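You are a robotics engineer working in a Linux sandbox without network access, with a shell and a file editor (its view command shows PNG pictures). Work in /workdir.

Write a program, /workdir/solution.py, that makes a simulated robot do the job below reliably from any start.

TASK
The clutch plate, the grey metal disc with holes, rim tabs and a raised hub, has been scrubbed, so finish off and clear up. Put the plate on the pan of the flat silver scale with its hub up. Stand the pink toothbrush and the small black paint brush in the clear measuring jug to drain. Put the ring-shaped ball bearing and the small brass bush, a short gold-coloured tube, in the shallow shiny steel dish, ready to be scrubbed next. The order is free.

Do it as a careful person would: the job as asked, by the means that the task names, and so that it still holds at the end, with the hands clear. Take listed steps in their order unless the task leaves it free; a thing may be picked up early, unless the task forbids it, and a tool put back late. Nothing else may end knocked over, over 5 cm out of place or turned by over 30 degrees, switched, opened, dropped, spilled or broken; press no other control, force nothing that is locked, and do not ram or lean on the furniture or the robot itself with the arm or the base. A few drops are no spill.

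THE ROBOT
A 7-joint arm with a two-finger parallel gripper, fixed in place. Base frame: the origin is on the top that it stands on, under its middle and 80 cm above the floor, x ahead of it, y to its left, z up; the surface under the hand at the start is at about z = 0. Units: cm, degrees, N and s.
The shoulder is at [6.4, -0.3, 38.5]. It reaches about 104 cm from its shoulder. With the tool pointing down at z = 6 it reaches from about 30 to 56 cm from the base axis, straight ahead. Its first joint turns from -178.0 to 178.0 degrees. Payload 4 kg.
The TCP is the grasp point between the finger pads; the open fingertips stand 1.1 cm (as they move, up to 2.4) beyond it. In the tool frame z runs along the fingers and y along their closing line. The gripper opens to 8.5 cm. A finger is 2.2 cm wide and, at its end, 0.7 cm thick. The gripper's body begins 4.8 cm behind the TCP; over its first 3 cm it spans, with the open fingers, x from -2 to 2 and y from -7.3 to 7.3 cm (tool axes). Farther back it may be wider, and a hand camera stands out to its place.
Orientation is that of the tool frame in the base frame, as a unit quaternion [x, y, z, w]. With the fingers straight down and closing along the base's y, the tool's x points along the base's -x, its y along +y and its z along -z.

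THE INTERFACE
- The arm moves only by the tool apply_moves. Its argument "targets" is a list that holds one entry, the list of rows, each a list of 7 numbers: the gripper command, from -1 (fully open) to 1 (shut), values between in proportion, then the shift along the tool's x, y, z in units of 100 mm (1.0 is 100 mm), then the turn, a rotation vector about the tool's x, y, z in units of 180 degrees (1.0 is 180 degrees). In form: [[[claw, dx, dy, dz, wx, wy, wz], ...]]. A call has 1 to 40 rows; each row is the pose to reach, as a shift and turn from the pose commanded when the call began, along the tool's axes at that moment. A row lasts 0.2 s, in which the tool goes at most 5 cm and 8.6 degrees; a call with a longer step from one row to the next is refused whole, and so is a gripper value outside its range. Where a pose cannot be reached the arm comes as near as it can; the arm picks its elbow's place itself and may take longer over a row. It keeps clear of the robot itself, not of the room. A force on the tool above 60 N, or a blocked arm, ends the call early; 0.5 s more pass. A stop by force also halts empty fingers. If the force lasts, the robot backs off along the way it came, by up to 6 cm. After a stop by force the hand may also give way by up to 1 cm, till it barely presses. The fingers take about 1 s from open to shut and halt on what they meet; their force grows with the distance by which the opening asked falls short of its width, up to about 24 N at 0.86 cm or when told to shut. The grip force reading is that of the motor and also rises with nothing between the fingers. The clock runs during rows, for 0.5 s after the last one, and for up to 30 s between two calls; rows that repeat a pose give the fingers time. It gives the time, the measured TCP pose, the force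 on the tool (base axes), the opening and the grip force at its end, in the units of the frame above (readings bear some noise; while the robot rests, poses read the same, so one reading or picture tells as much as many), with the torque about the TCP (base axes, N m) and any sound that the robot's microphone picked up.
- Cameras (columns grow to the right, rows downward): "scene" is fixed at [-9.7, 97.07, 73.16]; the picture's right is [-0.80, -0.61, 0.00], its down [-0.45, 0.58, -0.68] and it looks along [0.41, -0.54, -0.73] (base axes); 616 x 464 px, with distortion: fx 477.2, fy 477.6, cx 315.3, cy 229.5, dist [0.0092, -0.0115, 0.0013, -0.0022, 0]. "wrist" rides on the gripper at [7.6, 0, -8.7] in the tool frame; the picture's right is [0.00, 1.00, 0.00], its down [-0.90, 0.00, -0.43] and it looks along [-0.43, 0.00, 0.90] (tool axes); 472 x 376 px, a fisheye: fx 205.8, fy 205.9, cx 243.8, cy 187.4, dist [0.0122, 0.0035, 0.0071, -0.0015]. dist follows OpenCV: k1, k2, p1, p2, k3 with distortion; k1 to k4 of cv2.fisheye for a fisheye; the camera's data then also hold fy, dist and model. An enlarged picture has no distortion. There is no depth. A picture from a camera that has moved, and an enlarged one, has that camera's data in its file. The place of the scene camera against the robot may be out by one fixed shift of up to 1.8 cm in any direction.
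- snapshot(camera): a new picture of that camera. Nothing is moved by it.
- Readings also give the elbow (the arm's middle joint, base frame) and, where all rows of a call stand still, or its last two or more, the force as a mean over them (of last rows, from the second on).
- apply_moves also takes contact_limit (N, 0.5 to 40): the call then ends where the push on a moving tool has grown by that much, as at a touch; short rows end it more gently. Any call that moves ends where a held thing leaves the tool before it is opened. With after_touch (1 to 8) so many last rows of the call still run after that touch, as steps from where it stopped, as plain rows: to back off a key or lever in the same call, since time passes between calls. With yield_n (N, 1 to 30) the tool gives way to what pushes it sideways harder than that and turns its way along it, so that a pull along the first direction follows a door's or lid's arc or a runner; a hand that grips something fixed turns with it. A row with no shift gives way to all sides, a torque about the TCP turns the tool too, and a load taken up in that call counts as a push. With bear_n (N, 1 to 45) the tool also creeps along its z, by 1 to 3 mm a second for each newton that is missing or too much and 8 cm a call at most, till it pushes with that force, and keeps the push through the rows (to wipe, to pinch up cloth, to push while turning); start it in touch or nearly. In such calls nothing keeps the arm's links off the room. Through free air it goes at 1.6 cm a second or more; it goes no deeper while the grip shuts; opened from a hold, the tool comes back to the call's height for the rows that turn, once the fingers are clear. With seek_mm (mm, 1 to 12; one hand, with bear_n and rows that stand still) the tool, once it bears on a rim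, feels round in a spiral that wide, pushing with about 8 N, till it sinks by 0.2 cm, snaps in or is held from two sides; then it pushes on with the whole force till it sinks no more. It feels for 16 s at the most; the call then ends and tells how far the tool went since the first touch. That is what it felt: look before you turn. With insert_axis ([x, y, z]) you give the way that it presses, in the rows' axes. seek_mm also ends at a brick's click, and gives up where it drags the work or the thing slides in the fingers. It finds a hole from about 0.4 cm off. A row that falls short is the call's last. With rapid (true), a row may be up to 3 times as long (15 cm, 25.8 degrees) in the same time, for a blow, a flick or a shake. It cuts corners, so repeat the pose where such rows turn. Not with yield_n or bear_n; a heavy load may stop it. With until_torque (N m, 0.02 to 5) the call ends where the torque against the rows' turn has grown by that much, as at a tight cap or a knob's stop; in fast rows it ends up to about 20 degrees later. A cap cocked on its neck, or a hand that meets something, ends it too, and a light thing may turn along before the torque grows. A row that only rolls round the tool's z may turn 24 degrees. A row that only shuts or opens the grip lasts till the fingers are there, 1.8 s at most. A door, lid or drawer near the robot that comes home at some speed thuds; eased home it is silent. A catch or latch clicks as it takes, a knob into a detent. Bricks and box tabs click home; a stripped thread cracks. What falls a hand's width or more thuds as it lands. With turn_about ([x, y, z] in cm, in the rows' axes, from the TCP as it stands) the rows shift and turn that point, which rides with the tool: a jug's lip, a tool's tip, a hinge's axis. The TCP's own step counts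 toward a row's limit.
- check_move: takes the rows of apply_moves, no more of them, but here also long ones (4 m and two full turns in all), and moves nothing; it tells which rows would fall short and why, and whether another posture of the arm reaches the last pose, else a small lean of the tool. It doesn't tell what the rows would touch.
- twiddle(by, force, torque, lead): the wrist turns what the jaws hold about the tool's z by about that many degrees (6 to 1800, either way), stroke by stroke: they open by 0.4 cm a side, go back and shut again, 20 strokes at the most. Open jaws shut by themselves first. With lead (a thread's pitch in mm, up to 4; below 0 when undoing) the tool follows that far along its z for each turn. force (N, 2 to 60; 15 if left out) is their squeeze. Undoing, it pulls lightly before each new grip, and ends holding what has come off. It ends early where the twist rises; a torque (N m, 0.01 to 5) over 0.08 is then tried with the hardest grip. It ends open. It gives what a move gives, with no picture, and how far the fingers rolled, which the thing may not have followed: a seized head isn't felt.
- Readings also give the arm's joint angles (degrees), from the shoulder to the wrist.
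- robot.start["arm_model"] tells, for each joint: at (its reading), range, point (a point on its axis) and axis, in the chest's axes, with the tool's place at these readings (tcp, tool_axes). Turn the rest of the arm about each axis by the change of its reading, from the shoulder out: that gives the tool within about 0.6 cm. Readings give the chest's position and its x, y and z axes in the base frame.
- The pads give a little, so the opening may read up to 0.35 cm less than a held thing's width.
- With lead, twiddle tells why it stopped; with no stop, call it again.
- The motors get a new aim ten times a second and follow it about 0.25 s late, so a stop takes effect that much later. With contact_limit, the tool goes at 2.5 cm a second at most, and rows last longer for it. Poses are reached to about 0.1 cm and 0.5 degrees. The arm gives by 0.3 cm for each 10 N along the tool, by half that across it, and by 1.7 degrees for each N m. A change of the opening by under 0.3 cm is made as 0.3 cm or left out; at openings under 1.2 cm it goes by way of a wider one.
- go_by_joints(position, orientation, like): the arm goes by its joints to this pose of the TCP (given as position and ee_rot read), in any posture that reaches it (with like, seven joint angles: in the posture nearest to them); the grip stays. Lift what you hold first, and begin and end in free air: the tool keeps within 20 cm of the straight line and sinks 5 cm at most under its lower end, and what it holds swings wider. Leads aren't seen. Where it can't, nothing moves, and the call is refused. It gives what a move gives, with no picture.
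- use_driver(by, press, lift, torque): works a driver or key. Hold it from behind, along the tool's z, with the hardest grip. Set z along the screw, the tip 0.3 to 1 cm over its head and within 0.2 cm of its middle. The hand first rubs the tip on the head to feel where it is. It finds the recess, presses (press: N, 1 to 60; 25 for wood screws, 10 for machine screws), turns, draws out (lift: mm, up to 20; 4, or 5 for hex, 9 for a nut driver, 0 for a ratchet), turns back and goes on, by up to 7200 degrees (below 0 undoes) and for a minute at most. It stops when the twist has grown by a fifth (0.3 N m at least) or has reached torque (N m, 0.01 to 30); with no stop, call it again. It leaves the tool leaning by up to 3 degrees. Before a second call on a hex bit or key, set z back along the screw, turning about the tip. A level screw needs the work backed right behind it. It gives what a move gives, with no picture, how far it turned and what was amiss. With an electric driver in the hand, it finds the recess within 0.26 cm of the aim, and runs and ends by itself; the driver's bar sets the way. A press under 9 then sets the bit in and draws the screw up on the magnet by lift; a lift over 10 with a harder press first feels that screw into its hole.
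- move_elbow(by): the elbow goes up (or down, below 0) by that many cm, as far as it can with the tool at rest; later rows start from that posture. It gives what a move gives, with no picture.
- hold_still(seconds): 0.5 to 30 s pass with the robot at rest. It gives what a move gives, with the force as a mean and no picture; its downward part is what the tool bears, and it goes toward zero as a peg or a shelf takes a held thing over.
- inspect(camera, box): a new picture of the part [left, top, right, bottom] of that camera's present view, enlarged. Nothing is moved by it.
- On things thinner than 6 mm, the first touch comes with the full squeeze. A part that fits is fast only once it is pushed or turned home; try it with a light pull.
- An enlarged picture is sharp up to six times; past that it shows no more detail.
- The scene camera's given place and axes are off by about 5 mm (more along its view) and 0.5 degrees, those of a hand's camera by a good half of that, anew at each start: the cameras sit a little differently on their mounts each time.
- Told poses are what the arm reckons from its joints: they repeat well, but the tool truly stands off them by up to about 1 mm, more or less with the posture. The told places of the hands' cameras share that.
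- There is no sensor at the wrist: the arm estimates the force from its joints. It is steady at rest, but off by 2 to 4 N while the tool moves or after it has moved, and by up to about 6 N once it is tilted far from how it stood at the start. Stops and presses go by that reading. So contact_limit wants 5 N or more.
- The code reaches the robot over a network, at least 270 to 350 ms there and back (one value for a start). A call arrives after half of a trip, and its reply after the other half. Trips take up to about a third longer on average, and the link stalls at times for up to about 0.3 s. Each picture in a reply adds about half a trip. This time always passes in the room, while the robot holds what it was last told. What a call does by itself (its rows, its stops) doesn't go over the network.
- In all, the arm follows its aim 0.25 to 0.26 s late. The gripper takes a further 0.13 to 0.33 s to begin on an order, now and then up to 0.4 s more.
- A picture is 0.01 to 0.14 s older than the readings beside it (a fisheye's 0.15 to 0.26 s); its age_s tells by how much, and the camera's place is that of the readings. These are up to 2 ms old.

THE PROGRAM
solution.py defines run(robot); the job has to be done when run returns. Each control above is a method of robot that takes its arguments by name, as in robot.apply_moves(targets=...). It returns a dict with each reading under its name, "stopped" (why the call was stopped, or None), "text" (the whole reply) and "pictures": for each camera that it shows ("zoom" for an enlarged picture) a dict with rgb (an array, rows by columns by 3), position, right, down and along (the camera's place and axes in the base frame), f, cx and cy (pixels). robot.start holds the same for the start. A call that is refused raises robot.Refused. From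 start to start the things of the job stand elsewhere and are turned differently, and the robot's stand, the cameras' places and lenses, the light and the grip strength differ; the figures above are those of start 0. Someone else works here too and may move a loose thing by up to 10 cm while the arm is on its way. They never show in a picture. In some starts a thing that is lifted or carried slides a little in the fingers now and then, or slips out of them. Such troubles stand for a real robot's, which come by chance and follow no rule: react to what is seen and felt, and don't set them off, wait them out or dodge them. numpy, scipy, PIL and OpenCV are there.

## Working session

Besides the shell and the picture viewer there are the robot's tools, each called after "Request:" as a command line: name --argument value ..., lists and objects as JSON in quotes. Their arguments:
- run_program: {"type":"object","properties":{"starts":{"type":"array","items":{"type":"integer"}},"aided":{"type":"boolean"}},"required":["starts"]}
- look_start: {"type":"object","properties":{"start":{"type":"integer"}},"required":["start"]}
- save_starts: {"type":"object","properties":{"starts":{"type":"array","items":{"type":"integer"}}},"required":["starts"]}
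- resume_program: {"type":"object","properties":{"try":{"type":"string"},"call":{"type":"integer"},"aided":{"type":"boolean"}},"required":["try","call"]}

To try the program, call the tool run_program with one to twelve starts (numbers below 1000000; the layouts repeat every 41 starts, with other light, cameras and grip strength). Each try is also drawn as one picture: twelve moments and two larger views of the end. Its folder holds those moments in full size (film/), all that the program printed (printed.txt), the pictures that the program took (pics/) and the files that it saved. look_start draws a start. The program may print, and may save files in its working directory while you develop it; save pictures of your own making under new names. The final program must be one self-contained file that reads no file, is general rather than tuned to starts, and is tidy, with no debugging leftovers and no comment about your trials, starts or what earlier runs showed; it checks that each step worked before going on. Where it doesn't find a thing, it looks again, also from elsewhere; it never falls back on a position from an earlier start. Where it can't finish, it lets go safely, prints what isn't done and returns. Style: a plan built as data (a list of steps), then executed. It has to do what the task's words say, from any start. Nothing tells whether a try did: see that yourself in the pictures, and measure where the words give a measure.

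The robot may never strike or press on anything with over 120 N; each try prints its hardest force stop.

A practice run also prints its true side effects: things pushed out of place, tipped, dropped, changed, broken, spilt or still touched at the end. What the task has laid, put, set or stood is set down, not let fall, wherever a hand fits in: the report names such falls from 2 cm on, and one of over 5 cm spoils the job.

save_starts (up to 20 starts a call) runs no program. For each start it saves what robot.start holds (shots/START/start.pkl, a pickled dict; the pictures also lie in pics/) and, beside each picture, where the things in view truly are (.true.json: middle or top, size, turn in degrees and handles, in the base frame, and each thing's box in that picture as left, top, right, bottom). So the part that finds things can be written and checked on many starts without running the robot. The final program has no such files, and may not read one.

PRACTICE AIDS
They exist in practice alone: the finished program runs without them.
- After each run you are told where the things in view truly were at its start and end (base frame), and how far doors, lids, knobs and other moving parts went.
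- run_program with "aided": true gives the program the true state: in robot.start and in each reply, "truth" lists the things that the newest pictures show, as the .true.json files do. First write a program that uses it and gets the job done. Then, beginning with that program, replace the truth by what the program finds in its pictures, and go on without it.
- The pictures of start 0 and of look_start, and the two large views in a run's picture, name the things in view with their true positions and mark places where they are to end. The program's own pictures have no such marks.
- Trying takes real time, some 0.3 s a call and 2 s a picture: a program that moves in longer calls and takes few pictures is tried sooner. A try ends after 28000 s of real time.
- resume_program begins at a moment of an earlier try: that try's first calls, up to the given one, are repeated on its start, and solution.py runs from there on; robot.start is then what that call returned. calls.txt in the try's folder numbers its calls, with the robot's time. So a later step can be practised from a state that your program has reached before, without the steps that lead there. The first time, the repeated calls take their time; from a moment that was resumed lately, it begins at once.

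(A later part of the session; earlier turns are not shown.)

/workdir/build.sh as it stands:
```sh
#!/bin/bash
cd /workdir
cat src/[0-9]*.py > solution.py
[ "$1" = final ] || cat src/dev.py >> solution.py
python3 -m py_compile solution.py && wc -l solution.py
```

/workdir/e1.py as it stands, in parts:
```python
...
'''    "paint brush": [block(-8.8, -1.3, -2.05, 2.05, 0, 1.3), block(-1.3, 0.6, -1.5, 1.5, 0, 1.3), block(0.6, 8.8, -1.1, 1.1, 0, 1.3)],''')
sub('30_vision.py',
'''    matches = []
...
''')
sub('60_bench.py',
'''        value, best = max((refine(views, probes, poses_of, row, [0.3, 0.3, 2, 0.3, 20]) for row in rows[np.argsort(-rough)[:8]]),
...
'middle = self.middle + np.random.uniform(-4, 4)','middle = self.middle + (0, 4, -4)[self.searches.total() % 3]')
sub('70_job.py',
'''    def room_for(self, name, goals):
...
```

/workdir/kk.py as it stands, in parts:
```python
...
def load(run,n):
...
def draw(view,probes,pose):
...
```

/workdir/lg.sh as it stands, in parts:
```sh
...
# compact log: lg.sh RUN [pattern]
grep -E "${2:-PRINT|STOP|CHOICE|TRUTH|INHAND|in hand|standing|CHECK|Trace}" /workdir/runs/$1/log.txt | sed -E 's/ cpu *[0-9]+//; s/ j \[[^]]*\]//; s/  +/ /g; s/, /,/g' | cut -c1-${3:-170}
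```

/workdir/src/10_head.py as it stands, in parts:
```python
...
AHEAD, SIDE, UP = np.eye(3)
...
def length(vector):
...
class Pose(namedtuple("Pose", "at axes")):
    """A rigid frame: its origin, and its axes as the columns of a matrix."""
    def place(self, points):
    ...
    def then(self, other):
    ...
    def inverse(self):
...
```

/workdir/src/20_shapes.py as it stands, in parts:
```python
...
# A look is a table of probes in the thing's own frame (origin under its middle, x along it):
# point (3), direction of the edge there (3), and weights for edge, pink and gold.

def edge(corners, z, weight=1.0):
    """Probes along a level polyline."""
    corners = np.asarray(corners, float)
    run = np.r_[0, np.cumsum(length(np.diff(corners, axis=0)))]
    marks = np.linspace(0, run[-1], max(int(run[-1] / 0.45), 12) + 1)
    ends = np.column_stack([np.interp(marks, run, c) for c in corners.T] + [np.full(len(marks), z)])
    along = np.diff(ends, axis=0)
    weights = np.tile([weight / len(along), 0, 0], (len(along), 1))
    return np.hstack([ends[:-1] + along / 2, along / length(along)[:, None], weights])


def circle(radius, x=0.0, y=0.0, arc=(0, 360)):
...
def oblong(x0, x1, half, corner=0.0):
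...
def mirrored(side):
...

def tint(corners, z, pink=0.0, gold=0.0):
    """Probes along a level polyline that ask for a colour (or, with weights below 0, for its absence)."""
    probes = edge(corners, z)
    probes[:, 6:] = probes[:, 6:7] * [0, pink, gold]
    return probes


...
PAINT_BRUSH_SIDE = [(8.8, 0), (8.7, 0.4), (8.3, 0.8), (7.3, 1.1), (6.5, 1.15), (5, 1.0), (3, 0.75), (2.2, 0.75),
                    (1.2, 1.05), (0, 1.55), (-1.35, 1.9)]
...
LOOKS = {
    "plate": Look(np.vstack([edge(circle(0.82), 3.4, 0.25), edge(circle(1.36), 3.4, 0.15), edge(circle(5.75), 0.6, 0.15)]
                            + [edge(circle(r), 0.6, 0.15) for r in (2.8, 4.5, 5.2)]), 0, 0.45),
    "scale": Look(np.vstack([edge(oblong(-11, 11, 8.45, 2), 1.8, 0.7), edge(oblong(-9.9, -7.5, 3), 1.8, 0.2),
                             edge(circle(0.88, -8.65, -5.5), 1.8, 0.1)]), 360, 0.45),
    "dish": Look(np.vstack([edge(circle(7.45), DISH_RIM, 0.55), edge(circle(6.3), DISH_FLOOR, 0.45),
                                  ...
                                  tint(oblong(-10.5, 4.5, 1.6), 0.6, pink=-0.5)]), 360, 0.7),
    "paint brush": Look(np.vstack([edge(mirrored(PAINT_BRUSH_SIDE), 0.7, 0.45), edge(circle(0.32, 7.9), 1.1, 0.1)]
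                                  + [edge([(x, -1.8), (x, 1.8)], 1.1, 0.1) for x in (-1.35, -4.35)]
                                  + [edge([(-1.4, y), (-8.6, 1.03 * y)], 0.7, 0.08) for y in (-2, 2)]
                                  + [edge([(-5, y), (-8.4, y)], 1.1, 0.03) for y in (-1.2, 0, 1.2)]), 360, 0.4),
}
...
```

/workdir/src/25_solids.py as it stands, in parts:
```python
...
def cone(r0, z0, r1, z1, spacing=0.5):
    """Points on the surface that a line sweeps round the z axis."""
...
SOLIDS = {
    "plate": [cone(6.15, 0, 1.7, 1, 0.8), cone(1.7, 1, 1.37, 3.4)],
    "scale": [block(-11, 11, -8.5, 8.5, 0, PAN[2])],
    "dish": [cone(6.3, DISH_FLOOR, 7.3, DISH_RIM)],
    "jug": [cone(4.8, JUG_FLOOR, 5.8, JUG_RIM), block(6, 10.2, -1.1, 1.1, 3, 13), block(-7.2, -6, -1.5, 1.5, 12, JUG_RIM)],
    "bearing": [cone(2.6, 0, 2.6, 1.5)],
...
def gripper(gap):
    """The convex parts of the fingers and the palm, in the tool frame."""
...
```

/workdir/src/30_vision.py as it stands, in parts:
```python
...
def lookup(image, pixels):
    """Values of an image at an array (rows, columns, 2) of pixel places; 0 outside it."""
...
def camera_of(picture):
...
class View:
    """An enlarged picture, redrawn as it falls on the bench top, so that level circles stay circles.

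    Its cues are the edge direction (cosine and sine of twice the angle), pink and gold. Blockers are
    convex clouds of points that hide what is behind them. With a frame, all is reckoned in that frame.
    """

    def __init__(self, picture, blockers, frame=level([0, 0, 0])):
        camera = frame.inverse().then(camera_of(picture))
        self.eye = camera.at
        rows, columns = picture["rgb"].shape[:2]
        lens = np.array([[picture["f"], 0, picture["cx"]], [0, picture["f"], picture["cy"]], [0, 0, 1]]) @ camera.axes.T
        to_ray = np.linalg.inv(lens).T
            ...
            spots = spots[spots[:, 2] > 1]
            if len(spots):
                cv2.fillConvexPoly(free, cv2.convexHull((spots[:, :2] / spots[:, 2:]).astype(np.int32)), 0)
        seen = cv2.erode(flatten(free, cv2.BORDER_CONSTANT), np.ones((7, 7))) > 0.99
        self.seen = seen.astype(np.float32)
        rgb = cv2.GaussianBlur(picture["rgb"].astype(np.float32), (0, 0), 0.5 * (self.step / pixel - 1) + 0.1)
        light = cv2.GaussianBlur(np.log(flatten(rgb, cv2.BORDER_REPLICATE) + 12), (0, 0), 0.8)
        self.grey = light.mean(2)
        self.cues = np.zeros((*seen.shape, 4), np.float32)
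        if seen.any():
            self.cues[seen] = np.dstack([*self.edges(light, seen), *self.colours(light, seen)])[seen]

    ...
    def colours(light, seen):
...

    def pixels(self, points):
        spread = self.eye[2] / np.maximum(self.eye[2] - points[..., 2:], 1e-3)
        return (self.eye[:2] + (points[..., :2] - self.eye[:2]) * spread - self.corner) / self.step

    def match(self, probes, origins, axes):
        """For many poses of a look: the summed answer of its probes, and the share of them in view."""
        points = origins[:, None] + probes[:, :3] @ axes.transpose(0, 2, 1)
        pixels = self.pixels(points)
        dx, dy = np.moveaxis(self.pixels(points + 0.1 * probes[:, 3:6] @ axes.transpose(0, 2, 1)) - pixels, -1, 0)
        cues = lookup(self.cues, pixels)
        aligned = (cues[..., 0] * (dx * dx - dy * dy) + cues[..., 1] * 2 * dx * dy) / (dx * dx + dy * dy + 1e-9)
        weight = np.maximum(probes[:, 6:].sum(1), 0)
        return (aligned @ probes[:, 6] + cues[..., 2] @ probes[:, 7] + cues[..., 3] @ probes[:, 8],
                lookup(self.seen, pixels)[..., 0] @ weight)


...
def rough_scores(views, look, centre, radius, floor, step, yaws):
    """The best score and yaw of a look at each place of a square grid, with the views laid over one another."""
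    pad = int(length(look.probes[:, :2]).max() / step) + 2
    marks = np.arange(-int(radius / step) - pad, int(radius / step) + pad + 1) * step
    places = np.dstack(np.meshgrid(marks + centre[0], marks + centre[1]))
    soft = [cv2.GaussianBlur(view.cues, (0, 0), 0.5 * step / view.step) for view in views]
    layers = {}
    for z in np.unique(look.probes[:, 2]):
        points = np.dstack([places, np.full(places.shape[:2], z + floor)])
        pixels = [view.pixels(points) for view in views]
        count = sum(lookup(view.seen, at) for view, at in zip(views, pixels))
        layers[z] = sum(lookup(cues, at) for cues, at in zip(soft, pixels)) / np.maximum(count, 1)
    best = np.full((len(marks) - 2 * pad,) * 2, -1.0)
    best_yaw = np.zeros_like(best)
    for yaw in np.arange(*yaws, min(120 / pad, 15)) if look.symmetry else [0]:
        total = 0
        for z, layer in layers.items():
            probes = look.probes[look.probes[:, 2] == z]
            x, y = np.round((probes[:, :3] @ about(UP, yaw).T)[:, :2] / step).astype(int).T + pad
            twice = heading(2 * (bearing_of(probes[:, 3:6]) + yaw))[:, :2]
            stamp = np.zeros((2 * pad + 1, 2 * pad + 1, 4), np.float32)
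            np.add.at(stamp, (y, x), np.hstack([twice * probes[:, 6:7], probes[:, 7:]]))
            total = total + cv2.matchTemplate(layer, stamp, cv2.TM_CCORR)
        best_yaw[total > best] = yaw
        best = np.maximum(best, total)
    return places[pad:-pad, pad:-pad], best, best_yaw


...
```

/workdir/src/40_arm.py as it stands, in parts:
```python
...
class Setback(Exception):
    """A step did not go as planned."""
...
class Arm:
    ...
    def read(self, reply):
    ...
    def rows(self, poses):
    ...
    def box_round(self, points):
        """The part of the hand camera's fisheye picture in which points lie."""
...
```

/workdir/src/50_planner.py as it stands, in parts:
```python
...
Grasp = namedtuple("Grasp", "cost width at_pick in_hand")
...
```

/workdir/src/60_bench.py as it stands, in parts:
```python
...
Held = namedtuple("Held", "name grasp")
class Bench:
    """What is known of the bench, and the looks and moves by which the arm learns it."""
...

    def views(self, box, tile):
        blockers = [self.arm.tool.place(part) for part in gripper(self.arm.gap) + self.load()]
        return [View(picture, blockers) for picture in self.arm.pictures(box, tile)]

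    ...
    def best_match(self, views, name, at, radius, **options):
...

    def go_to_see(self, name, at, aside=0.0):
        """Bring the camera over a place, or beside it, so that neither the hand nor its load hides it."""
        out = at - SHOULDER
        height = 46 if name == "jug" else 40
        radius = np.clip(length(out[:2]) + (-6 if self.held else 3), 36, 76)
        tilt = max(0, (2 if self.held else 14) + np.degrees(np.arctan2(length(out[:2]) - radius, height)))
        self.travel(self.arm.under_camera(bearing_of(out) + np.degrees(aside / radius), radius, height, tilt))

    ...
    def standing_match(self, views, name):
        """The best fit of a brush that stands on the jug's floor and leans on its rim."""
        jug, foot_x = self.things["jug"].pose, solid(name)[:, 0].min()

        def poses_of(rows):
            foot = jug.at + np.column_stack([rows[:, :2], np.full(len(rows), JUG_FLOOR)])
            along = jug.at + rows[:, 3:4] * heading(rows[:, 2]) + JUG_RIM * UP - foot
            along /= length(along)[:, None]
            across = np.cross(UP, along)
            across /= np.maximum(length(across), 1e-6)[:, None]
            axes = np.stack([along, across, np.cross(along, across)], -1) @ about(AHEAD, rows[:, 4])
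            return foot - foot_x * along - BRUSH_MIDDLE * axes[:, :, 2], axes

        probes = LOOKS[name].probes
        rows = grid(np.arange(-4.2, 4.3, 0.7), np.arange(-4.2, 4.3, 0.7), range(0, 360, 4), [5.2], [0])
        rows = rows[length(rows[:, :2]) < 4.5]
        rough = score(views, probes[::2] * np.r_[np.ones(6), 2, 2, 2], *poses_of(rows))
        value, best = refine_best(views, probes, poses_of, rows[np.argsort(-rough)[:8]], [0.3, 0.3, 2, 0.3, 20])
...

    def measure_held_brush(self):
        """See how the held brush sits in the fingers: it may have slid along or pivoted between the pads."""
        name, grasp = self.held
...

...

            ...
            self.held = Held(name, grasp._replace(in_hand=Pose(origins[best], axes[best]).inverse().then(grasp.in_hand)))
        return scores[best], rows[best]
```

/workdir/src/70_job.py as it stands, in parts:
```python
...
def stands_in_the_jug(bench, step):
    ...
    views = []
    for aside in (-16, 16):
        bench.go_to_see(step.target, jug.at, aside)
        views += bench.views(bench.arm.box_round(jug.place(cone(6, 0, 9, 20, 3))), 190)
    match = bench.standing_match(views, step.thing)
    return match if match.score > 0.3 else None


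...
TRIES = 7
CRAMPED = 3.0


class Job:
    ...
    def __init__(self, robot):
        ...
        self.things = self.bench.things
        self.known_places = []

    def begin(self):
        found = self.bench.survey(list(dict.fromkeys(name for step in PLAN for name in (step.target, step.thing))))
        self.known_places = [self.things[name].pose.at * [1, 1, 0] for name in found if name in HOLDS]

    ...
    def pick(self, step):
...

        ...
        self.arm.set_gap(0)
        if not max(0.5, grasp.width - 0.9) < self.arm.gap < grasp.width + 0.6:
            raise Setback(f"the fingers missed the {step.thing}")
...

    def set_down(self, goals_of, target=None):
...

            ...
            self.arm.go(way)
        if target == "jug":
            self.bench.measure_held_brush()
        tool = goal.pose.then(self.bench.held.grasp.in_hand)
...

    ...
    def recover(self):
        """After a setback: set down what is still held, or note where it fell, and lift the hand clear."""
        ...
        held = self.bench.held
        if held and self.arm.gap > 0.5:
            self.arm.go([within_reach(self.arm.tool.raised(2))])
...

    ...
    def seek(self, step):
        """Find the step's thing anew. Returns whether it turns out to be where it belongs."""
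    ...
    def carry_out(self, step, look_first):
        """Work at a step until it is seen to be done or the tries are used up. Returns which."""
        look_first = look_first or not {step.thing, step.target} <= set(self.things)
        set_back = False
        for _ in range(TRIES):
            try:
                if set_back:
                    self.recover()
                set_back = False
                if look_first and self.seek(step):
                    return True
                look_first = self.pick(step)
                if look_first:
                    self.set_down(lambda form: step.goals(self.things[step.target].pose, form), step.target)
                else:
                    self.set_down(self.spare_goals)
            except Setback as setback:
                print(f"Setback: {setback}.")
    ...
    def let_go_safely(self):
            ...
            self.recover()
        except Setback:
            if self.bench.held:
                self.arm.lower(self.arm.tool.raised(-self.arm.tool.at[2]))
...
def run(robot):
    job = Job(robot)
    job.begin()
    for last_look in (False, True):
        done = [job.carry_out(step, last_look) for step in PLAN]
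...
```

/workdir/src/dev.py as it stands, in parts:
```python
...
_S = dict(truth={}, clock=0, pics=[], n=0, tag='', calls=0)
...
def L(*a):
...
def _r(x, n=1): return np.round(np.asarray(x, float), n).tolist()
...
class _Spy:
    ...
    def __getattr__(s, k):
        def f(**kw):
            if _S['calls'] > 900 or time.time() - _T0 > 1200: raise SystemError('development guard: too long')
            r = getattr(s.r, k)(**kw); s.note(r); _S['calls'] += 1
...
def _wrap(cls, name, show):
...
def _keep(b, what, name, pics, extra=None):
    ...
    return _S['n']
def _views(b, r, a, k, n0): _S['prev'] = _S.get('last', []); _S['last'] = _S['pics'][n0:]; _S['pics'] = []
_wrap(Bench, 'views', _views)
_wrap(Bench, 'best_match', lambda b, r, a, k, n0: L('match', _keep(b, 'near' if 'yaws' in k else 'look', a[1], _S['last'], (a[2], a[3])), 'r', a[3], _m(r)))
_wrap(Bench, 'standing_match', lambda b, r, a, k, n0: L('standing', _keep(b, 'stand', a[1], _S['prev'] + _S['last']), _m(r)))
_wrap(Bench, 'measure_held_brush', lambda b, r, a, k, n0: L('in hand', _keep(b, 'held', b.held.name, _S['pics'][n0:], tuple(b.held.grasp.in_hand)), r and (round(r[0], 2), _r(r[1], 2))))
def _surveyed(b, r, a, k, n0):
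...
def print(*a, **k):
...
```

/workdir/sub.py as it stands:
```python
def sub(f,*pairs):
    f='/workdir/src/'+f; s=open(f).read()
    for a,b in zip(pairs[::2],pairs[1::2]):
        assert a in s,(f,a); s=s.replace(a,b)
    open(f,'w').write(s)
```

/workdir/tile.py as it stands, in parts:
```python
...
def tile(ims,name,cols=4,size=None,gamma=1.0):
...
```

View /workdir/my/a.png

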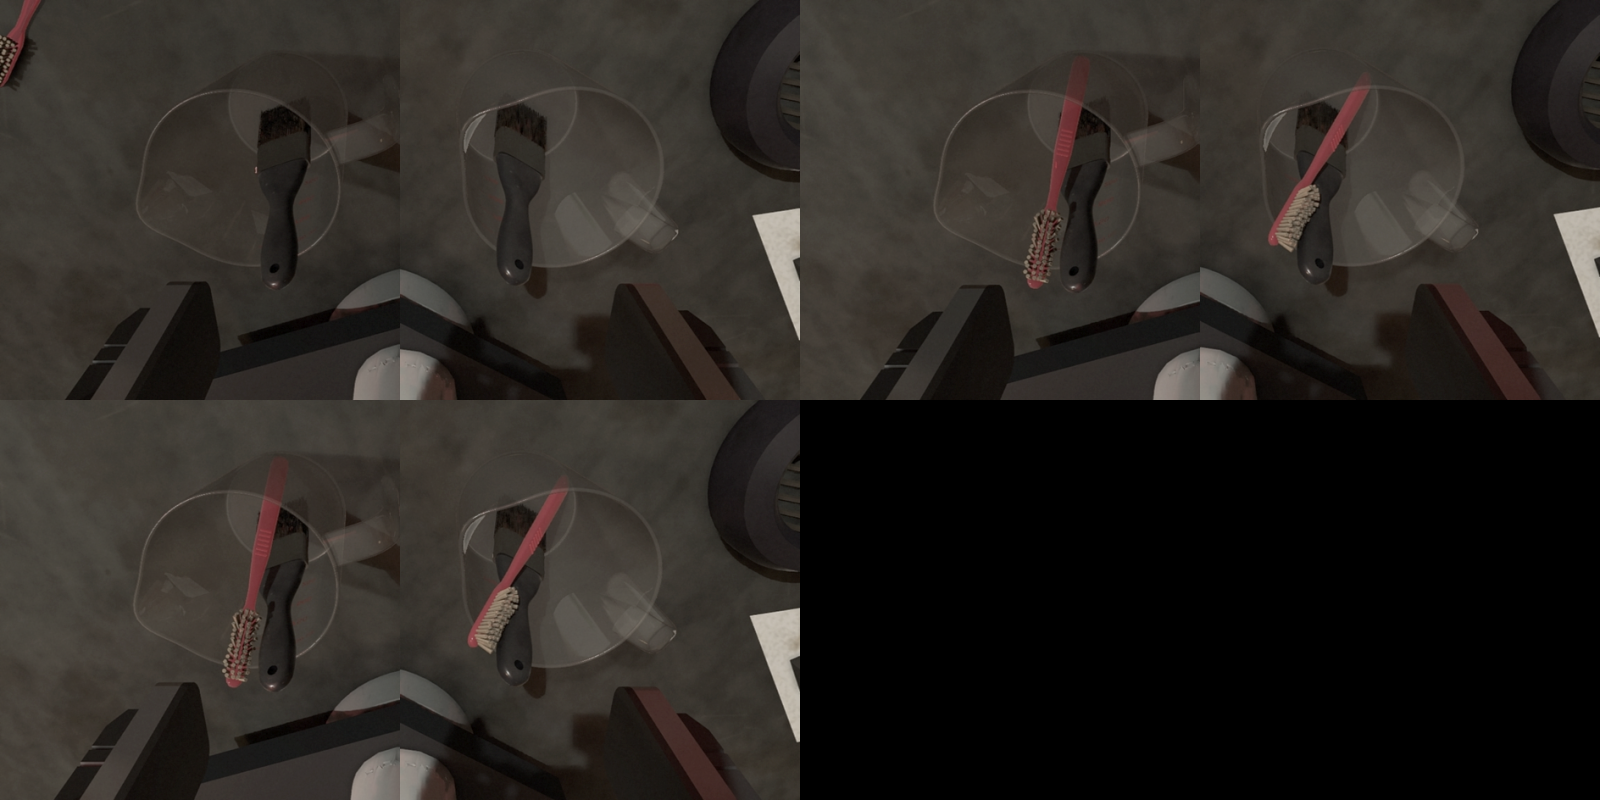

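```bash
cd /workdir && ls runs/*/k*stand* && cat > t8.py <<'E'
from kk import *
for f in sorted(glob.glob('runs/*/k*_stand_*.pkl')):
    run=f.split('/')[1]; n=int(f.split('/')[2][1:4]); b,d=load(run,n)
    if len(d['pics'])<2: print(f,'1 pic'); 
    T=d['truth']; J=b.things['jug'].pose.at
    inj={k:length(np.array(T[v]['centre'][:2])-J[:2])<6 for k,v in (('toothbrush','toothbrush'),('paint brush','oil brush'))}
    t0=time.time()
    vs=[View(p,[]) for p in d['pics']]
    tb=b.standing_match(vs,'toothbrush'); pb=b.standing_match(vs,'paint brush')
    s=f"{run} {n} n{len(vs)} tb {inj['toothbrush']} {tb.score:.2f} pb {inj['paint brush']} {pb.score:.2f} err {length(pb.pose.at[:2]-T['oil brush']['centre'][:2]):.1f}"
    if tb.score>.45:
        vs=[View(p,[tb.pose.place(q) for q in SOLIDS['toothbrush']]) for p in d['pics']]
        pb=b.standing_match(vs,'paint brush'); s+=f" masked {pb.score:.2f} err {length(pb.pose.at[:2]-T['oil brush']['centre'][:2]):.1f}"
    print(s,f'{time.time()-t0:.0f}s')
E
python3 t8.py
```

```text
runs/010_start0/k026_stand_toothbrush.pkl
runs/010_start0/k029_stand_paintbrush.pkl
runs/012_start0/k028_stand_toothbrush.pkl
runs/012_start0/k076_stand_paintbrush.pkl
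runs/012_start1/k020_stand_toothbrush.pkl
runs/012_start3/k022_stand_toothbrush.pkl
runs/012_start8/k021_stand_toothbrush.pkl
runs/012_start8/k031_stand_paintbrush.pkl
runs/013_start1/k021_stand_paintbrush.pkl
runs/013_start1/k026_stand_toothbrush.pkl
runs/013_start1/k034_stand_paintbrush.pkl
runs/013_start1/k036_stand_toothbrush.pkl
runs/013_start3/k020_stand_paintbrush.pkl
runs/013_start3/k025_stand_toothbrush.pkl
runs/013_start3/k033_stand_paintbrush.pkl
runs/013_start3/k035_stand_toothbrush.pkl
runs/010_start0/k026_stand_toothbrush.pkl 1 pic
010_start0 26 n1 tb True 0.65 pb False 0.53 err 49.6 masked 0.60 err 49.8 3s
runs/010_start0/k029_stand_paintbrush.pkl 1 pic
010_start0 29 n1 tb True 0.65 pb False 0.54 err 26.5 masked 0.58 err 26.1 2s
012_start0 28 n2 tb True 0.81 pb False 0.49 err 54.0 masked 0.42 err 45.7 4s
012_start0 76 n2 tb True 0.82 pb False 0.49 err 30.8 masked 0.42 err 23.2 4s
012_start1 20 n2 tb True 0.78 pb False 0.38 err 43.8 masked 0.31 err 37.8 4s
012_start3 22 n2 tb True 0.85 pb False 0.42 err 39.6 masked 0.41 err 35.3 4s
012_start8 21 n2 tb True 0.86 pb False 0.45 err 43.1 masked 0.42 err 36.1 4s
012_start8 31 n2 tb True 0.86 pb False 0.44 err 32.5 masked 0.43 err 25.9 4s
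013_start1 21 n2 tb False 0.28 pb True 0.51 err 0.3 3s
013_start1 26 n2 tb True 0.63 pb True 0.49 err 0.3 masked 0.49 err 0.3 5s
013_start1 34 n2 tb True 0.65 pb True 0.48 err 0.2 masked 0.48 err 0.2 5s
013_start1 36 n2 tb True 0.65 pb True 0.47 err 0.2 masked 0.48 err 0.2 6s
013_start3 20 n2 tb False 0.31 pb True 0.48 err 0.6 4s
013_start3 25 n2 tb True 0.85 pb True 0.44 err 3.2 masked 0.55 err 0.8 6s
013_start3 33 n2 tb True 0.84 pb True 0.42 err 2.9 masked 0.55 err 0.7 6s
013_start3 35 n2 tb True 0.85 pb True 0.43 err 2.8 masked 0.56 err 0.7 5s
```

```bash
cd /workdir && python3 ev.py c "paint brush" > /tmp/before_c.txt; cat > e2.py <<'E'
from sub import sub
sub('20_shapes.py',
'and weights for edge, pink and gold.','and weights for edge, pink, gold and dark.',
'[weight / len(along), 0, 0]','[weight / len(along), 0, 0, 0]',
'def tint(corners, z, pink=0.0, gold=0.0):','def tint(corners, z, pink=0.0, gold=0.0, dark=0.0):',
'[0, pink, gold]','[0, pink, gold, dark]',
'''np.vstack([edge(mirrored(PAINT_BRUSH_SIDE), 0.7, 0.45), edge(circle(0.32, 7.9), 1.1, 0.1)]
                                  + [edge([(x, -1.8), (x, 1.8)], 1.1, 0.1) for x in (-1.35, -4.35)]
                                  + [edge([(-1.4, y), (-8.6, 1.03 * y)], 0.7, 0.08) for y in (-2, 2)]
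                                  + [edge([(-5, y), (-8.4, y)], 1.1, 0.03) for y in (-1.2, 0, 1.2)]), 360, 0.4),''',
'''np.vstack([edge(mirrored(PAINT_BRUSH_SIDE), 0.7, 0.32), edge(circle(0.32, 7.9), 1.1, 0.07),
                                   tint(oblong(-1, 7.2, 0.45), 1.1, dark=0.17), tint(oblong(-8, -5, 1.3), 1.1, dark=0.13),
                                   tint(mirrored([(9.8, 0), (8.5, 2), (2, 2), (-1, 2.9), (-9.6, 3), (-9.8, 0)]), 0.7, dark=-0.3)]
                                  + [edge([(x, -1.8), (x, 1.8)], 1.1, 0.07) for x in (-1.35, -4.35)]
                                  + [edge([(-1.4, y), (-8.6, 1.03 * y)], 0.7, 0.055) for y in (-2, 2)]
                                  + [edge([(-5, y), (-8.4, y)], 1.1, 0.02) for y in (-1.2, 0, 1.2)]), 360, 0.4),''')
sub('30_vision.py',
'pink and gold. Blockers are\n    convex','pink, gold and dark. Blockers\n    are convex',
'np.zeros((*seen.shape, 4), np.float32)','np.zeros((*seen.shape, 5), np.float32)',
'*self.colours(light, seen)])[seen]','*self.colours(light, seen), self.darkness()])[seen]',
'''    def pixels(self, points):''','''    def darkness(self):
        window = (int(9 / self.step),) * 2
        around = cv2.blur(self.grey * self.seen, window) / np.maximum(cv2.blur(self.seen, window), 1e-3)
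        return np.clip((around - self.grey - 0.04) / 0.15, 0, 1)

    def pixels(self, points):''',
'''aligned @ probes[:, 6] + cues[..., 2] @ probes[:, 7] + cues[..., 3] @ probes[:, 8],''',
'''aligned @ probes[:, 6] + np.tensordot(cues[..., 2:], probes[:, 7:]),''',
'2 * pad + 1, 4)','2 * pad + 1, 5)')
sub('60_bench.py','np.r_[np.ones(6), 2, 2, 2]','np.repeat([1, 2], [6, 4])')
E
python3 e2.py; python3 ev.py c "paint brush" > /tmp/after_c.txt; paste /tmp/before_c.txt /tmp/after_c.txt | sed 's/  */ /g'; python3 t8.py | grep -v pic
```

```text
 paint brush	 paint brush
007_start2/ 0.74/0.34(5) 2s	007_start2/ 0.58/0.28(6) 4s
008_start11 0.51/0.26(2) 2s	008_start11 0.39/0.27(2) 4s
008_start26 0.51/0.27(3) 2s	008_start26 0.40/0.22(3) 4s
008_start34 0.54/0.24(1) 2s	008_start34 0.40/0.23(0) 4s
008_start35 0.73/0.33(3) 2s	008_start35 0.52/0.29(3) 4s
008_start9/ 0.67/0.30(3) 2s	008_start9/ 0.50/0.32(4) 3s
009_start0/ 0.76/0.32(3) 3s	009_start0/ 0.55/0.35(3) 3s
009_start22 0.61/0.29(1) 2s	009_start22 0.50/0.27(2) 4s
009_start5/ 0.81/0.34(3) 2s	009_start5/ 0.58/0.29(4) 4s
009_start6/ 0.72/0.27(3) 2s	009_start6/ 0.60/0.29(3) 3s
009_start7/ 0.74/0.33(3) 2s	009_start7/ 0.56/0.27(3) 4s
010_start0 26 n1 tb True 0.65 pb False 0.65 err 48.8 masked 0.69 err 49.5 7s
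010_start0 29 n1 tb True 0.65 pb False 0.63 err 26.0 masked 0.65 err 26.0 5s
012_start0 28 n2 tb True 0.81 pb False 0.40 err 45.7 masked 0.40 err 45.7 12s
012_start0 76 n2 tb True 0.82 pb False 0.41 err 23.1 masked 0.41 err 23.1 12s
012_start1 20 n2 tb True 0.78 pb False 0.36 err 36.6 masked 0.36 err 36.6 11s
012_start3 22 n2 tb True 0.85 pb False 0.41 err 34.4 masked 0.40 err 35.0 11s
012_start8 21 n2 tb True 0.86 pb False 0.43 err 36.3 masked 0.43 err 36.3 11s
012_start8 31 n2 tb True 0.86 pb False 0.43 err 25.9 masked 0.42 err 25.9 14s
013_start1 21 n2 tb False 0.28 pb True 0.55 err 1.8 6s
013_start1 26 n2 tb True 0.63 pb True 0.59 err 1.6 masked 0.53 err 0.5 11s
013_start1 34 n2 tb True 0.65 pb True 0.58 err 1.7 masked 0.57 err 1.7 10s
013_start1 36 n2 tb True 0.65 pb True 0.58 err 1.6 masked 0.55 err 1.7 9s
013_start3 20 n2 tb False 0.31 pb True 0.58 err 0.7 6s
013_start3 25 n2 tb True 0.85 pb True 0.50 err 1.1 masked 0.63 err 0.9 8s
013_start3 33 n2 tb True 0.84 pb True 0.49 err 1.0 masked 0.61 err 0.7 8s
013_start3 35 n2 tb True 0.85 pb True 0.49 err 1.0 masked 0.62 err 0.8 10s
```

```bash
cd /workdir && cat > e3.py <<'E'
import sub as S
calls=[]
src=open('e2.py').read().replace('from sub import sub','')
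exec(src,{'sub':lambda f,*p:calls.append((f,p))})
for f,p in calls:
    q=[x for a,b in zip(p[::2],p[1::2]) for x in (b,a)]
    S.sub(f,*q)
E
python3 e3.py && cat > t9.py <<'E'
from kk import *
ims=[]
for run,n in (('012_start0',28),('012_start3',22),('012_start8',21),('013_start1',34)):
    b,d=load(run,n)
    vs=[View(p,[]) for p in d['pics']]
    tb=b.standing_match(vs,'toothbrush')
    vs=[View(p,[tb.pose.place(q) for q in SOLIDS['toothbrush']]) for p in d['pics']]
    pb=b.standing_match(vs,'paint brush'); J=b.things['jug'].pose.at
    print(pb.score,np.round(pb.pose.place([[-8.8,0,.65],[8.8,0,.65]])-J,1),np.round(pb.pose.axes[:,2],2))
    for v in vs:
        im=draw(v,LOOKS['paint brush'].probes,pb.pose); c=v.pixels(J+9*UP).astype(int); r=int(14/v.step)
        ims.append(im[max(c[1]-r,0):c[1]+r,max(c[0]-r,0):c[0]+r])
tile(ims,'my/a.png',4,size=400)
E
python3 t9.py
```

```text
0.4167092149350374 [[ 2.7  3.5  0.4]
 [ 4.9  4.2 17.8]] [-0.82 -0.55  0.13]
0.4148586915697206 [[ 4.  -0.   0.4]
 [ 6.1  1.6 17.8]] [-0.98 -0.18  0.13]
0.41501687764235085 [[ 4.1  1.5  0.4]
 [ 5.8  2.1 17.9]] [-0.95 -0.3   0.1 ]
0.4808675042076543 [[-0.3  0.1  0.4]
 [ 0.2 -5.6 17. ]] [-0.13  0.94  0.32]
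```

View /workdir/my/a.png

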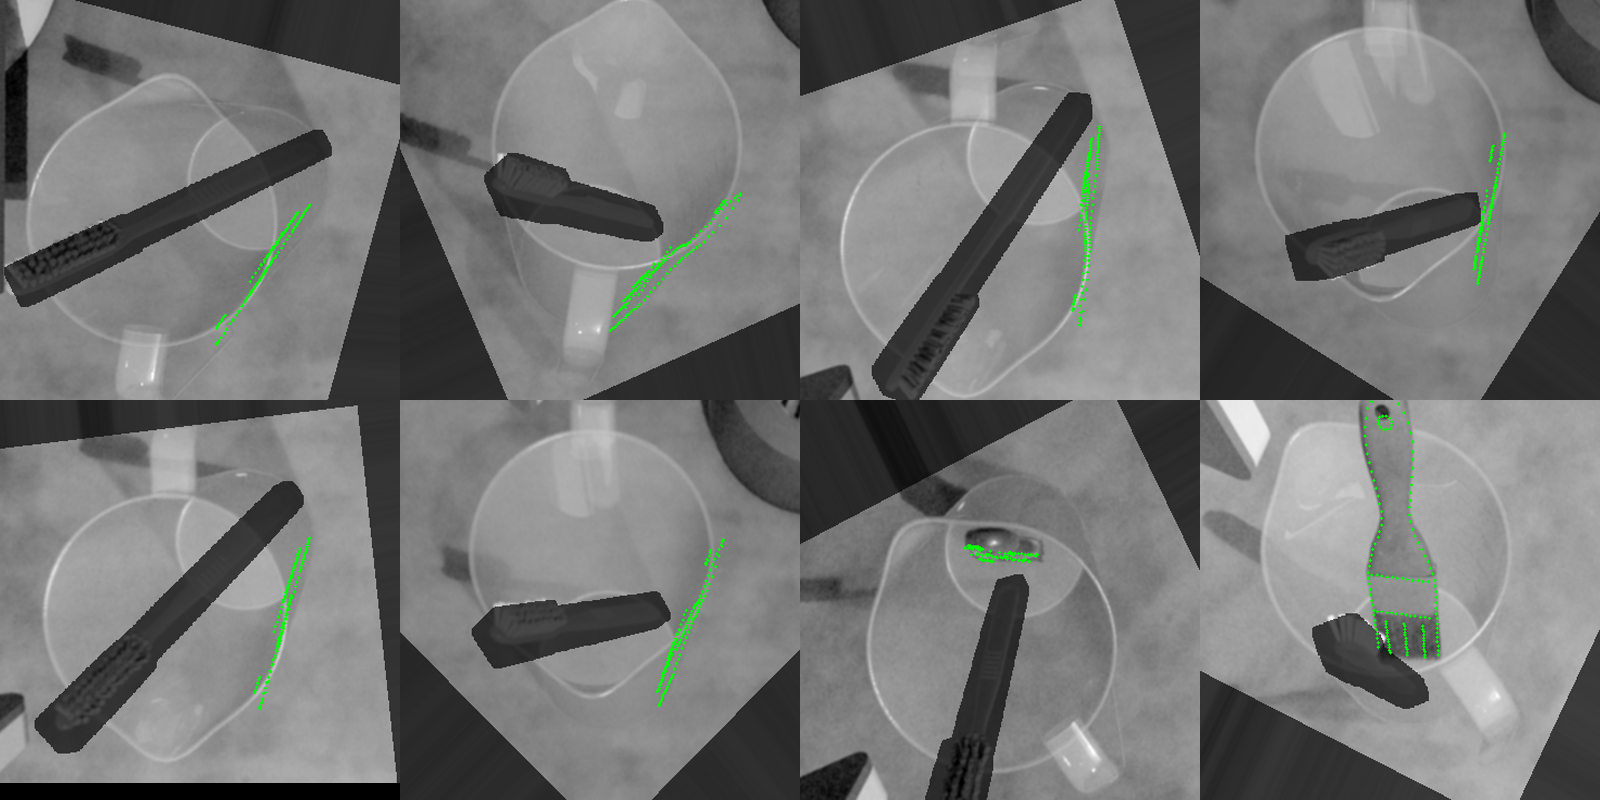

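```bash
cd /workdir && cat > e2.py <<'E'
from sub import sub
sub('30_vision.py',
'''        """For many poses of a look: the summed answer of its probes, and the share of them in view."""''',
'''        """For many poses of a look: the summed answer of its probes, and the share of them in view.

        Both count for less where the look is seen edge-on, since any line would fit it then.
        """''',
'''        weight = np.maximum(probes[:, 6:].sum(1), 0)
        return (aligned @ probes[:, 6] + cues[..., 2] @ probes[:, 7] + cues[..., 3] @ probes[:, 8],
                lookup(self.seen, pixels)[..., 0] @ weight)
''','''        answer = aligned @ probes[:, 6] + cues[..., 2] @ probes[:, 7] + cues[..., 3] @ probes[:, 8]
        share = lookup(self.seen, pixels)[..., 0] @ np.maximum(probes[:, 6:].sum(1), 0)
        facing = np.abs((axes[:, :, 2] * (origins - self.eye)).sum(1)) / length(origins - self.eye)
        return np.array([answer, share]) * np.clip((facing - 0.15) / 0.25, 0, 1)
''')
E
python3 e2.py; python3 t8.py | grep -v pic; ls runs/*/k*held*; cat > t10.py <<'E'
from kk import *
for f in sorted(glob.glob('runs/*/k*_held_*.pkl')):
    run=f.split('/')[1]; n=int(f.split('/')[2][1:4]); b,d=load(run,n)
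    b.held=Held(d['name'],Grasp(0,0,None,Pose(*d['extra']))); 
    e=b.arm.tool.then(b.held.grasp.in_hand.inverse()); eye=camera_of(d['pics'][0]).at
    print(f,b.measure_held_brush(),(e.at-eye)@e.axes[:,2]/length(e.at-eye))
E
python3 t10.py
```

```text
010_start0 26 n1 tb True 0.66 pb False 0.31 err 54.7 masked 0.23 err 53.0 3s
010_start0 29 n1 tb True 0.67 pb False 0.29 err 36.0 masked 0.19 err 27.6 3s
012_start0 28 n2 tb True 0.88 pb False 0.32 err 52.9 masked 0.18 err 46.4 5s
012_start0 76 n2 tb True 0.88 pb False 0.30 err 30.6 masked 0.19 err 23.6 6s
012_start1 20 n2 tb True 0.78 pb False 0.30 err 45.6 masked 0.18 err 38.6 5s
012_start3 22 n2 tb True 0.85 pb False 0.29 err 40.0 masked 0.20 err 34.9 6s
012_start8 21 n2 tb True 0.86 pb False 0.38 err 41.1 masked 0.17 err 38.8 6s
012_start8 31 n2 tb True 0.86 pb False 0.28 err 31.7 masked 0.18 err 28.3 6s
013_start1 21 n2 tb False 0.19 pb True 0.66 err 0.5 4s
013_start1 26 n2 tb True 0.90 pb True 0.66 err 0.4 masked 0.64 err 0.4 6s
013_start1 34 n2 tb True 0.90 pb True 0.66 err 0.4 masked 0.64 err 0.5 6s
013_start1 36 n2 tb True 0.90 pb True 0.64 err 0.5 masked 0.62 err 0.5 5s
013_start3 20 n2 tb False 0.27 pb True 0.48 err 0.6 4s
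013_start3 25 n2 tb True 0.85 pb True 0.43 err 1.0 masked 0.55 err 0.8 6s
013_start3 33 n2 tb True 0.84 pb True 0.41 err 1.0 masked 0.55 err 0.7 6s
013_start3 35 n2 tb True 0.85 pb True 0.41 err 1.9 masked 0.56 err 0.7 5s
runs/010_start0/k024_held_toothbrush.pkl
runs/012_start0/k026_held_toothbrush.pkl
runs/012_start1/k018_held_toothbrush.pkl
runs/012_start3/k020_held_toothbrush.pkl
runs/012_start8/k019_held_toothbrush.pkl
runs/013_start1/k019_held_paintbrush.pkl
runs/013_start1/k024_held_toothbrush.pkl
runs/013_start3/k018_held_paintbrush.pkl
runs/013_start3/k023_held_toothbrush.pkl
runs/010_start0/k024_held_toothbrush.pkl (np.float64(0.7379792280153159), array([ 0.  , -0.15,  0.  , 22.5 , -1.5 ])) -0.6888968507218239
runs/012_start0/k026_held_toothbrush.pkl (np.float64(0.9243213053006996), array([ 0.00000000e+00, -1.11022302e-16,  0.00000000e+00,  0.00000000e+00,
        0.00000000e+00])) -0.8687051055104665
runs/012_start1/k018_held_toothbrush.pkl (np.float64(0.9087277954437069), array([ 0.00000000e+00, -1.11022302e-16,  0.00000000e+00,  0.00000000e+00,
        0.00000000e+00])) -0.8985750179391099
runs/012_start3/k020_held_toothbrush.pkl (np.float64(0.9236272050394068), array([ 0.00000000e+00, -1.11022302e-16,  0.00000000e+00,  0.00000000e+00,
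        0.00000000e+00])) -0.8789518405788845
runs/012_start8/k019_held_toothbrush.pkl (np.float64(0.9274865055254651), array([ 0.00000000e+00, -1.11022302e-16,  0.00000000e+00,  0.00000000e+00,
        0.00000000e+00])) -0.9139572477258749
runs/013_start1/k019_held_paintbrush.pkl (np.float64(0.5229562855228461), array([ 0.00000000e+00, -1.11022302e-16,  0.00000000e+00,  0.00000000e+00,
        0.00000000e+00])) -0.9835777776720419
runs/013_start1/k024_held_toothbrush.pkl (np.float64(0.8661006198524505), array([ 0.00000000e+00, -1.11022302e-16,  0.00000000e+00,  0.00000000e+00,
        0.00000000e+00])) -0.9262941238554996
runs/013_start3/k018_held_paintbrush.pkl (np.float64(0.5708837557632301), array([ 0.00000000e+00, -1.11022302e-16,  0.00000000e+00,  0.00000000e+00,
        0.00000000e+00])) -0.9457970595541695
runs/013_start3/k023_held_toothbrush.pkl (np.float64(0.8912461240609775), array([ 0.00000000e+00, -1.11022302e-16,  0.00000000e+00,  0.00000000e+00,
        0.00000000e+00])) -0.9259610474523534
```

```bash
cd /workdir && cat > e2.py <<'E'
from sub import sub
sub('60_bench.py',
'''    def views(self, box, tile):
        blockers = [self.arm.tool.place(part) for part in gripper(self.arm.gap) + self.load()]
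''','''    def views(self, box, tile, ignored=()):
        """Views of a box of the hand camera's picture, with the hand, its load and the ignored things blanked out."""
        blockers = [self.arm.tool.place(part) for part in gripper(self.arm.gap) + self.load()]
        blockers += [match.pose.place(part) for name, match in self.things.items() if name in ignored for part in SOLIDS[match.form]]
''',
'''    def go_to_see(self, name, at, aside=0.0):''','''    def go_to_see(self, name, at, aside=0.0, beyond=0.0):''',
'''(-6 if self.held else 3), 36, 76)
        tilt = max(0, (2''','''(-6 if self.held else 3) + beyond, 36, 76)
        tilt = max(-beyond / 2, (2''',
'''        return scores[best], rows[best]
''','')
sub('70_job.py',
'''    for aside in (-16, 16):
        bench.go_to_see(step.target, jug.at, aside)
        views += bench.views(bench.arm.box_round(jug.place(cone(6, 0, 9, 20, 3))), 190)
    match = bench.standing_match(views, step.thing)
    return match if match.score > 0.3 else None
''','''    for places in ([(-16, 0), (16, 0)], [(0, 20)]):
        for aside, beyond in places:
            bench.go_to_see(step.target, jug.at, aside, beyond)
            views += bench.views(bench.arm.box_round(jug.place(cone(6, 0, 9, 20, 3))), 190, {"toothbrush"} - {step.thing})
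        match = bench.standing_match(views, step.thing)
        if match.score >= 0.85 * LOOKS[match.form].sure:
            return match
    return None
''',
'''        self.known_places = []

    def begin(self):
''','''        self.known_places = []
        self.mishaps = (Setback, robot.Refused)

    def take_stock(self):
''',
'''        if target == "jug":
''','''        if self.arm.gap < EMPTY_GAP:
            raise Setback(f"the {name} slipped out of the fingers")
        if target == "jug":
''',
'max(0.5, grasp.width - 0.9)','max(EMPTY_GAP, grasp.width - 0.9)',
'if held and self.arm.gap > 0.5:','if held and self.arm.gap >= EMPTY_GAP:',
'CRAMPED = 3.0\n','CRAMPED = 3.0\nEMPTY_GAP = 0.5\n',
'''        look_first = look_first or not {step.thing, step.target} <= set(self.things)
        set_back = False
        for _ in range(TRIES):
            try:
                if set_back:
                    self.recover()
                set_back = False
                if look_first and self.seek(step):
                    return True
''','''        set_back = False
        for tries_left in range(TRIES, -1, -1):
            try:
                if set_back:
                    self.recover()
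                set_back = False
                if not self.known_places:
                    self.take_stock()
                if (look_first or not {step.thing, step.target} <= set(self.things)) and self.seek(step):
                    return True
                if not tries_left:
                    break
''',
'''            except Setback as setback:''','''            except self.mishaps as setback:''',
'''        except Setback:
            if self.bench.held:''','''        except self.mishaps:
            if self.bench.held:''',
'''    job.begin()
''','')
sub('dev.py','1200: raise','2700: raise',"> 900 or","> 800 or",
"_S['prev'] + _S['last']","_S.get('prev2', [])[:len(a[0]) - 2] + _S['prev'] + _S['last']",
"_S['prev'] = _S.get('last', [])","_S['prev2'] = _S.get('prev', []); _S['prev'] = _S.get('last', [])",
"_wrap(Bench, 'measure_held_brush', lambda b, r, a, k, n0: L('in hand', _keep(b, 'held', b.held.name, _S['pics'][n0:], tuple(b.held.grasp.in_hand)), r and (round(r[0], 2), _r(r[1], 2))))",
'''_mh = Bench.measure_held_brush
def _mh2(b):
    n0 = len(_S['pics']); old = b.held.grasp.in_hand; _mh(b); d = old.then(b.held.grasp.in_hand.inverse())
    L('in hand', _keep(b, 'held', b.held.name, _S['pics'][n0:], tuple(old)), 'UNSEEN' if old is b.held.grasp.in_hand else (_r(d.at, 2), _r(Rotation.from_matrix(d.axes).as_rotvec(degrees=True))))
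Bench.measure_held_brush = _mh2''')
E
python3 e2.py; ./build.sh; grep -E "match|survey|^\[.*\]     " runs/013_start1/log.txt | sed -E 's/ cpu *[0-9]+//; s/  +/ /g; s/, /,/g; s/ z .*//' | cut -c1-130
```

```text
1286 solution.py
[ 69 93s] match 1 r 12 jug 0.68 at [34.6,-0.2,0.0] yaw 55 | err [0.06,0.42] yaw 0
[ 75 113s] match 2 r 12 paint brush 0.60 at [76.8,-7.0,0.0] yaw -112 | err [-0.03,0.17] yaw -0
[ 81 129s] match 3 r 12 toothbrush 0.95 at [53.9,-8.0,0.0] yaw 80 | err [0.19,0.57] yaw -0
[ 81 129s] survey (['dish','bush','bearing','scale','plate','jug','paint brush','toothbrush'],) clutter 10326
[ 81 129s] dish 0.91 at [64.2,39.1,0.0] yaw 0 | err [-0.11,0.29] yaw 43
[ 81 129s] bush 0.90 at [59.0,19.6,0.0] yaw 0 | err [-0.03,0.33] yaw 98
[ 81 129s] bearing 0.77 at [41.2,17.5,0.0] yaw 0 | err [-0.04,0.23] yaw -57
[ 81 129s] scale 0.79 at [79.8,19.4,0.0] yaw -45 | err [-0.1,0.29] yaw -0
[ 81 129s] plate 0.70 at [63.2,6.7,0.0] yaw 0 | err [0.01,0.26] yaw -151
[ 81 129s] jug 0.68 at [34.6,-0.2,0.0] yaw 55 | err [0.06,0.42] yaw 0
[ 81 129s] paint brush 0.60 at [76.8,-7.0,0.0] yaw -112 | err [-0.03,0.17] yaw -0
[ 81 129s] toothbrush 0.95 at [53.9,-8.0,0.0] yaw 80 | err [0.19,0.57] yaw -0
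[ 84 138s] match 4 r 1.5 bush 0.98 at [59.2,19.6,0.0] yaw 0 | err [0.17,0.33] yaw 98
[ 96 155s] match 5 r 1.5 dish 0.68 at [64.4,39.2,0.0] yaw 0 | err [0.09,0.37] yaw 43
[105 174s] match 6 r 12 dish 0.90 at [64.2,39.1,0.0] yaw 0 | err [-0.09,0.32] yaw 43
[106 174s] match 7 r 6 bush 0.96 at [66.8,41.1,1.4] yaw 0 | err [-0.09,0.34] yaw 84
[109 182s] match 8 r 1.5 bearing 0.91 at [41.3,17.6,0.0] yaw 0 | err [0.06,0.28] yaw -57
[121 200s] match 9 r 1.5 dish 0.74 at [64.2,39.2,0.0] yaw 0 | err [-0.06,0.42] yaw 43
[130 218s] match 10 r 12 dish 0.83 at [64.3,39.1,0.0] yaw 0 | err [-0.04,0.32] yaw 43
[131 218s] match 11 r 6 bearing 0.90 at [62.7,37.9,1.4] yaw 0 | err [0.01,0.22] yaw -72
[134 224s] match 12 r 1.5 plate 0.74 at [63.3,6.6,0.0] yaw 0 | err [0.14,0.23] yaw -151
[146 241s] match 13 r 1.5 scale 0.65 at [79.9,19.4,0.0] yaw -45 | err [-0.0,0.34] yaw -0
[157 258s] match 14 r 12 scale 0.86 at [79.9,19.4,0.0] yaw -45 | err [-0.0,0.29] yaw -0
[158 258s] match 15 r 2 plate 0.74 at [81.2,18.4,1.8] yaw 0 | err [0.07,0.32] yaw -166
[164 275s] match 16 r 1.5 paint brush 0.64 at [76.6,-7.1,0.0] yaw -112 | err [-0.2,0.14] yaw 0
[175 305s] match 17 r 1.5 jug 0.35 at [34.3,-0.4,0.0] yaw 61 | err [-0.19,0.27] yaw 6
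[177 305s] match 18 r 12 jug 0.44 at [34.3,-0.4,0.0] yaw 57 | err [-0.19,0.27] yaw 2
[193 342s] match 20 r 12 jug 0.63 at [34.6,-0.2,0.0] yaw 56 | err [0.06,0.42] yaw 1
[206 367s] match 22 r 1.5 toothbrush 0.97 at [53.9,-8.5,0.0] yaw 80 | err [0.21,0.07] yaw -0
[217 393s] match 23 r 1.5 jug 0.48 at [34.8,-0.6,0.0] yaw 56 | err [0.23,-0.0] yaw 1
[233 424s] match 25 r 12 jug 0.60 at [34.6,-0.2,0.0] yaw 55 | err [0.06,0.45] yaw 0
[242 444s] match 27 r 12 dish 0.83 at [64.2,39.1,0.0] yaw 0 | err [-0.14,0.27] yaw 43
[243 444s] match 28 r 6 bush 0.94 at [66.8,41.1,1.4] yaw 0 | err [-0.09,0.24] yaw 84
[246 448s] match 29 r 12 dish 0.84 at [64.2,39.1,0.0] yaw 0 | err [-0.09,0.29] yaw 43
[247 448s] match 30 r 6 bearing 0.90 at [62.7,37.9,1.4] yaw 0 | err [-0.01,0.22] yaw -72
[253 453s] match 31 r 12 scale 0.85 at [79.9,19.4,0.0] yaw -45 | err [-0.03,0.32] yaw -0
[254 453s] match 32 r 2 plate 0.74 at [81.1,18.4,1.8] yaw 0 | err [0.05,0.32] yaw -166
[260 463s] match 33 r 12 jug 0.59 at [34.6,-0.2,0.0] yaw 55 | err [0.08,0.45] yaw 0
[272 483s] match 35 r 12 jug 0.59 at [34.6,-0.3,0.0] yaw 56 | err [0.03,0.37] yaw 1
```

```bash
cd /workdir && grep -E "match.*jug" runs/013_start3/log.txt | sed -E 's/ cpu *[0-9]+//; s/  +/ /g; s/, /,/g; s/ z .*//' | cut -c1-130; cat > t9.py <<'E'
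from kk import *
ims=[]
for run,n in (('013_start1',17),('013_start1',18),('013_start1',23),('013_start3',17),('013_start3',22)):
    b,d=load(run,n)
    vs=b.views(None,0); m=b.best_match(vs,'jug',d['extra'][0],d['extra'][1]); print(run,n,d['name'],len(vs),m.score,[np.round(v.match(LOOKS['jug'].probes,m.pose.at[None],m.pose.axes[None]).ravel(),2) for v in vs],vs[0].eye-m.pose.at)
    for v in vs[:2]: ims.append(draw(v,LOOKS['jug'].probes,m.pose))
tile(ims,'my/a.png',4,size=400)
E
python3 t9.py
```

```text
[ 66 96s] match 1 r 12 jug 0.71 at [29.1,2.8,0.0] yaw -92 | err [0.07,-0.22] yaw -2
[179 346s] match 17 r 1.5 jug 0.55 at [29.1,2.7,0.0] yaw -92 | err [0.09,-0.27] yaw -2
[192 374s] match 19 r 12 jug 0.63 at [29.1,2.8,0.0] yaw -92 | err [0.07,-0.2] yaw -2
[215 423s] match 22 r 1.5 jug 0.44 at [29.2,2.6,0.0] yaw -87 | err [0.17,-0.37] yaw 3
[228 452s] match 24 r 12 jug 0.58 at [29.0,2.8,0.0] yaw -92 | err [0.04,-0.2] yaw -2
[253 494s] match 32 r 12 jug 0.58 at [29.1,2.8,0.0] yaw -92 | err [0.07,-0.22] yaw -2
[263 511s] match 34 r 12 jug 0.58 at [29.1,2.8,0.0] yaw -93 | err [0.07,-0.22] yaw -3
013_start1 17 jug 2 0.3444960853947811 [array([0.13, 0.23]), array([0.09, 0.18])] [ 0.22600062 10.78734163 31.61      ]
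013_start1 18 jug 2 0.4351578193685335 [array([0.21, 0.29]), array([0.11, 0.26])] [ 0.25100062 10.83734163 31.62      ]
013_start1 23 jug 2 0.48213566440121775 [array([0.19, 0.29]), array([0.14, 0.15])] [-0.52399938 -9.25765837 33.47      ]
013_start3 17 jug 2 0.5459203406952621 [array([0.21, 0.29]), array([0.23, 0.35])] [1.07362896e+01 1.38109814e-02 3.38100000e+01]
013_start3 22 jug 2 0.42666009726308296 [array([0.2 , 0.32]), array([0.15, 0.37])] [13.30128962 -6.98118902 33.51      ]
```

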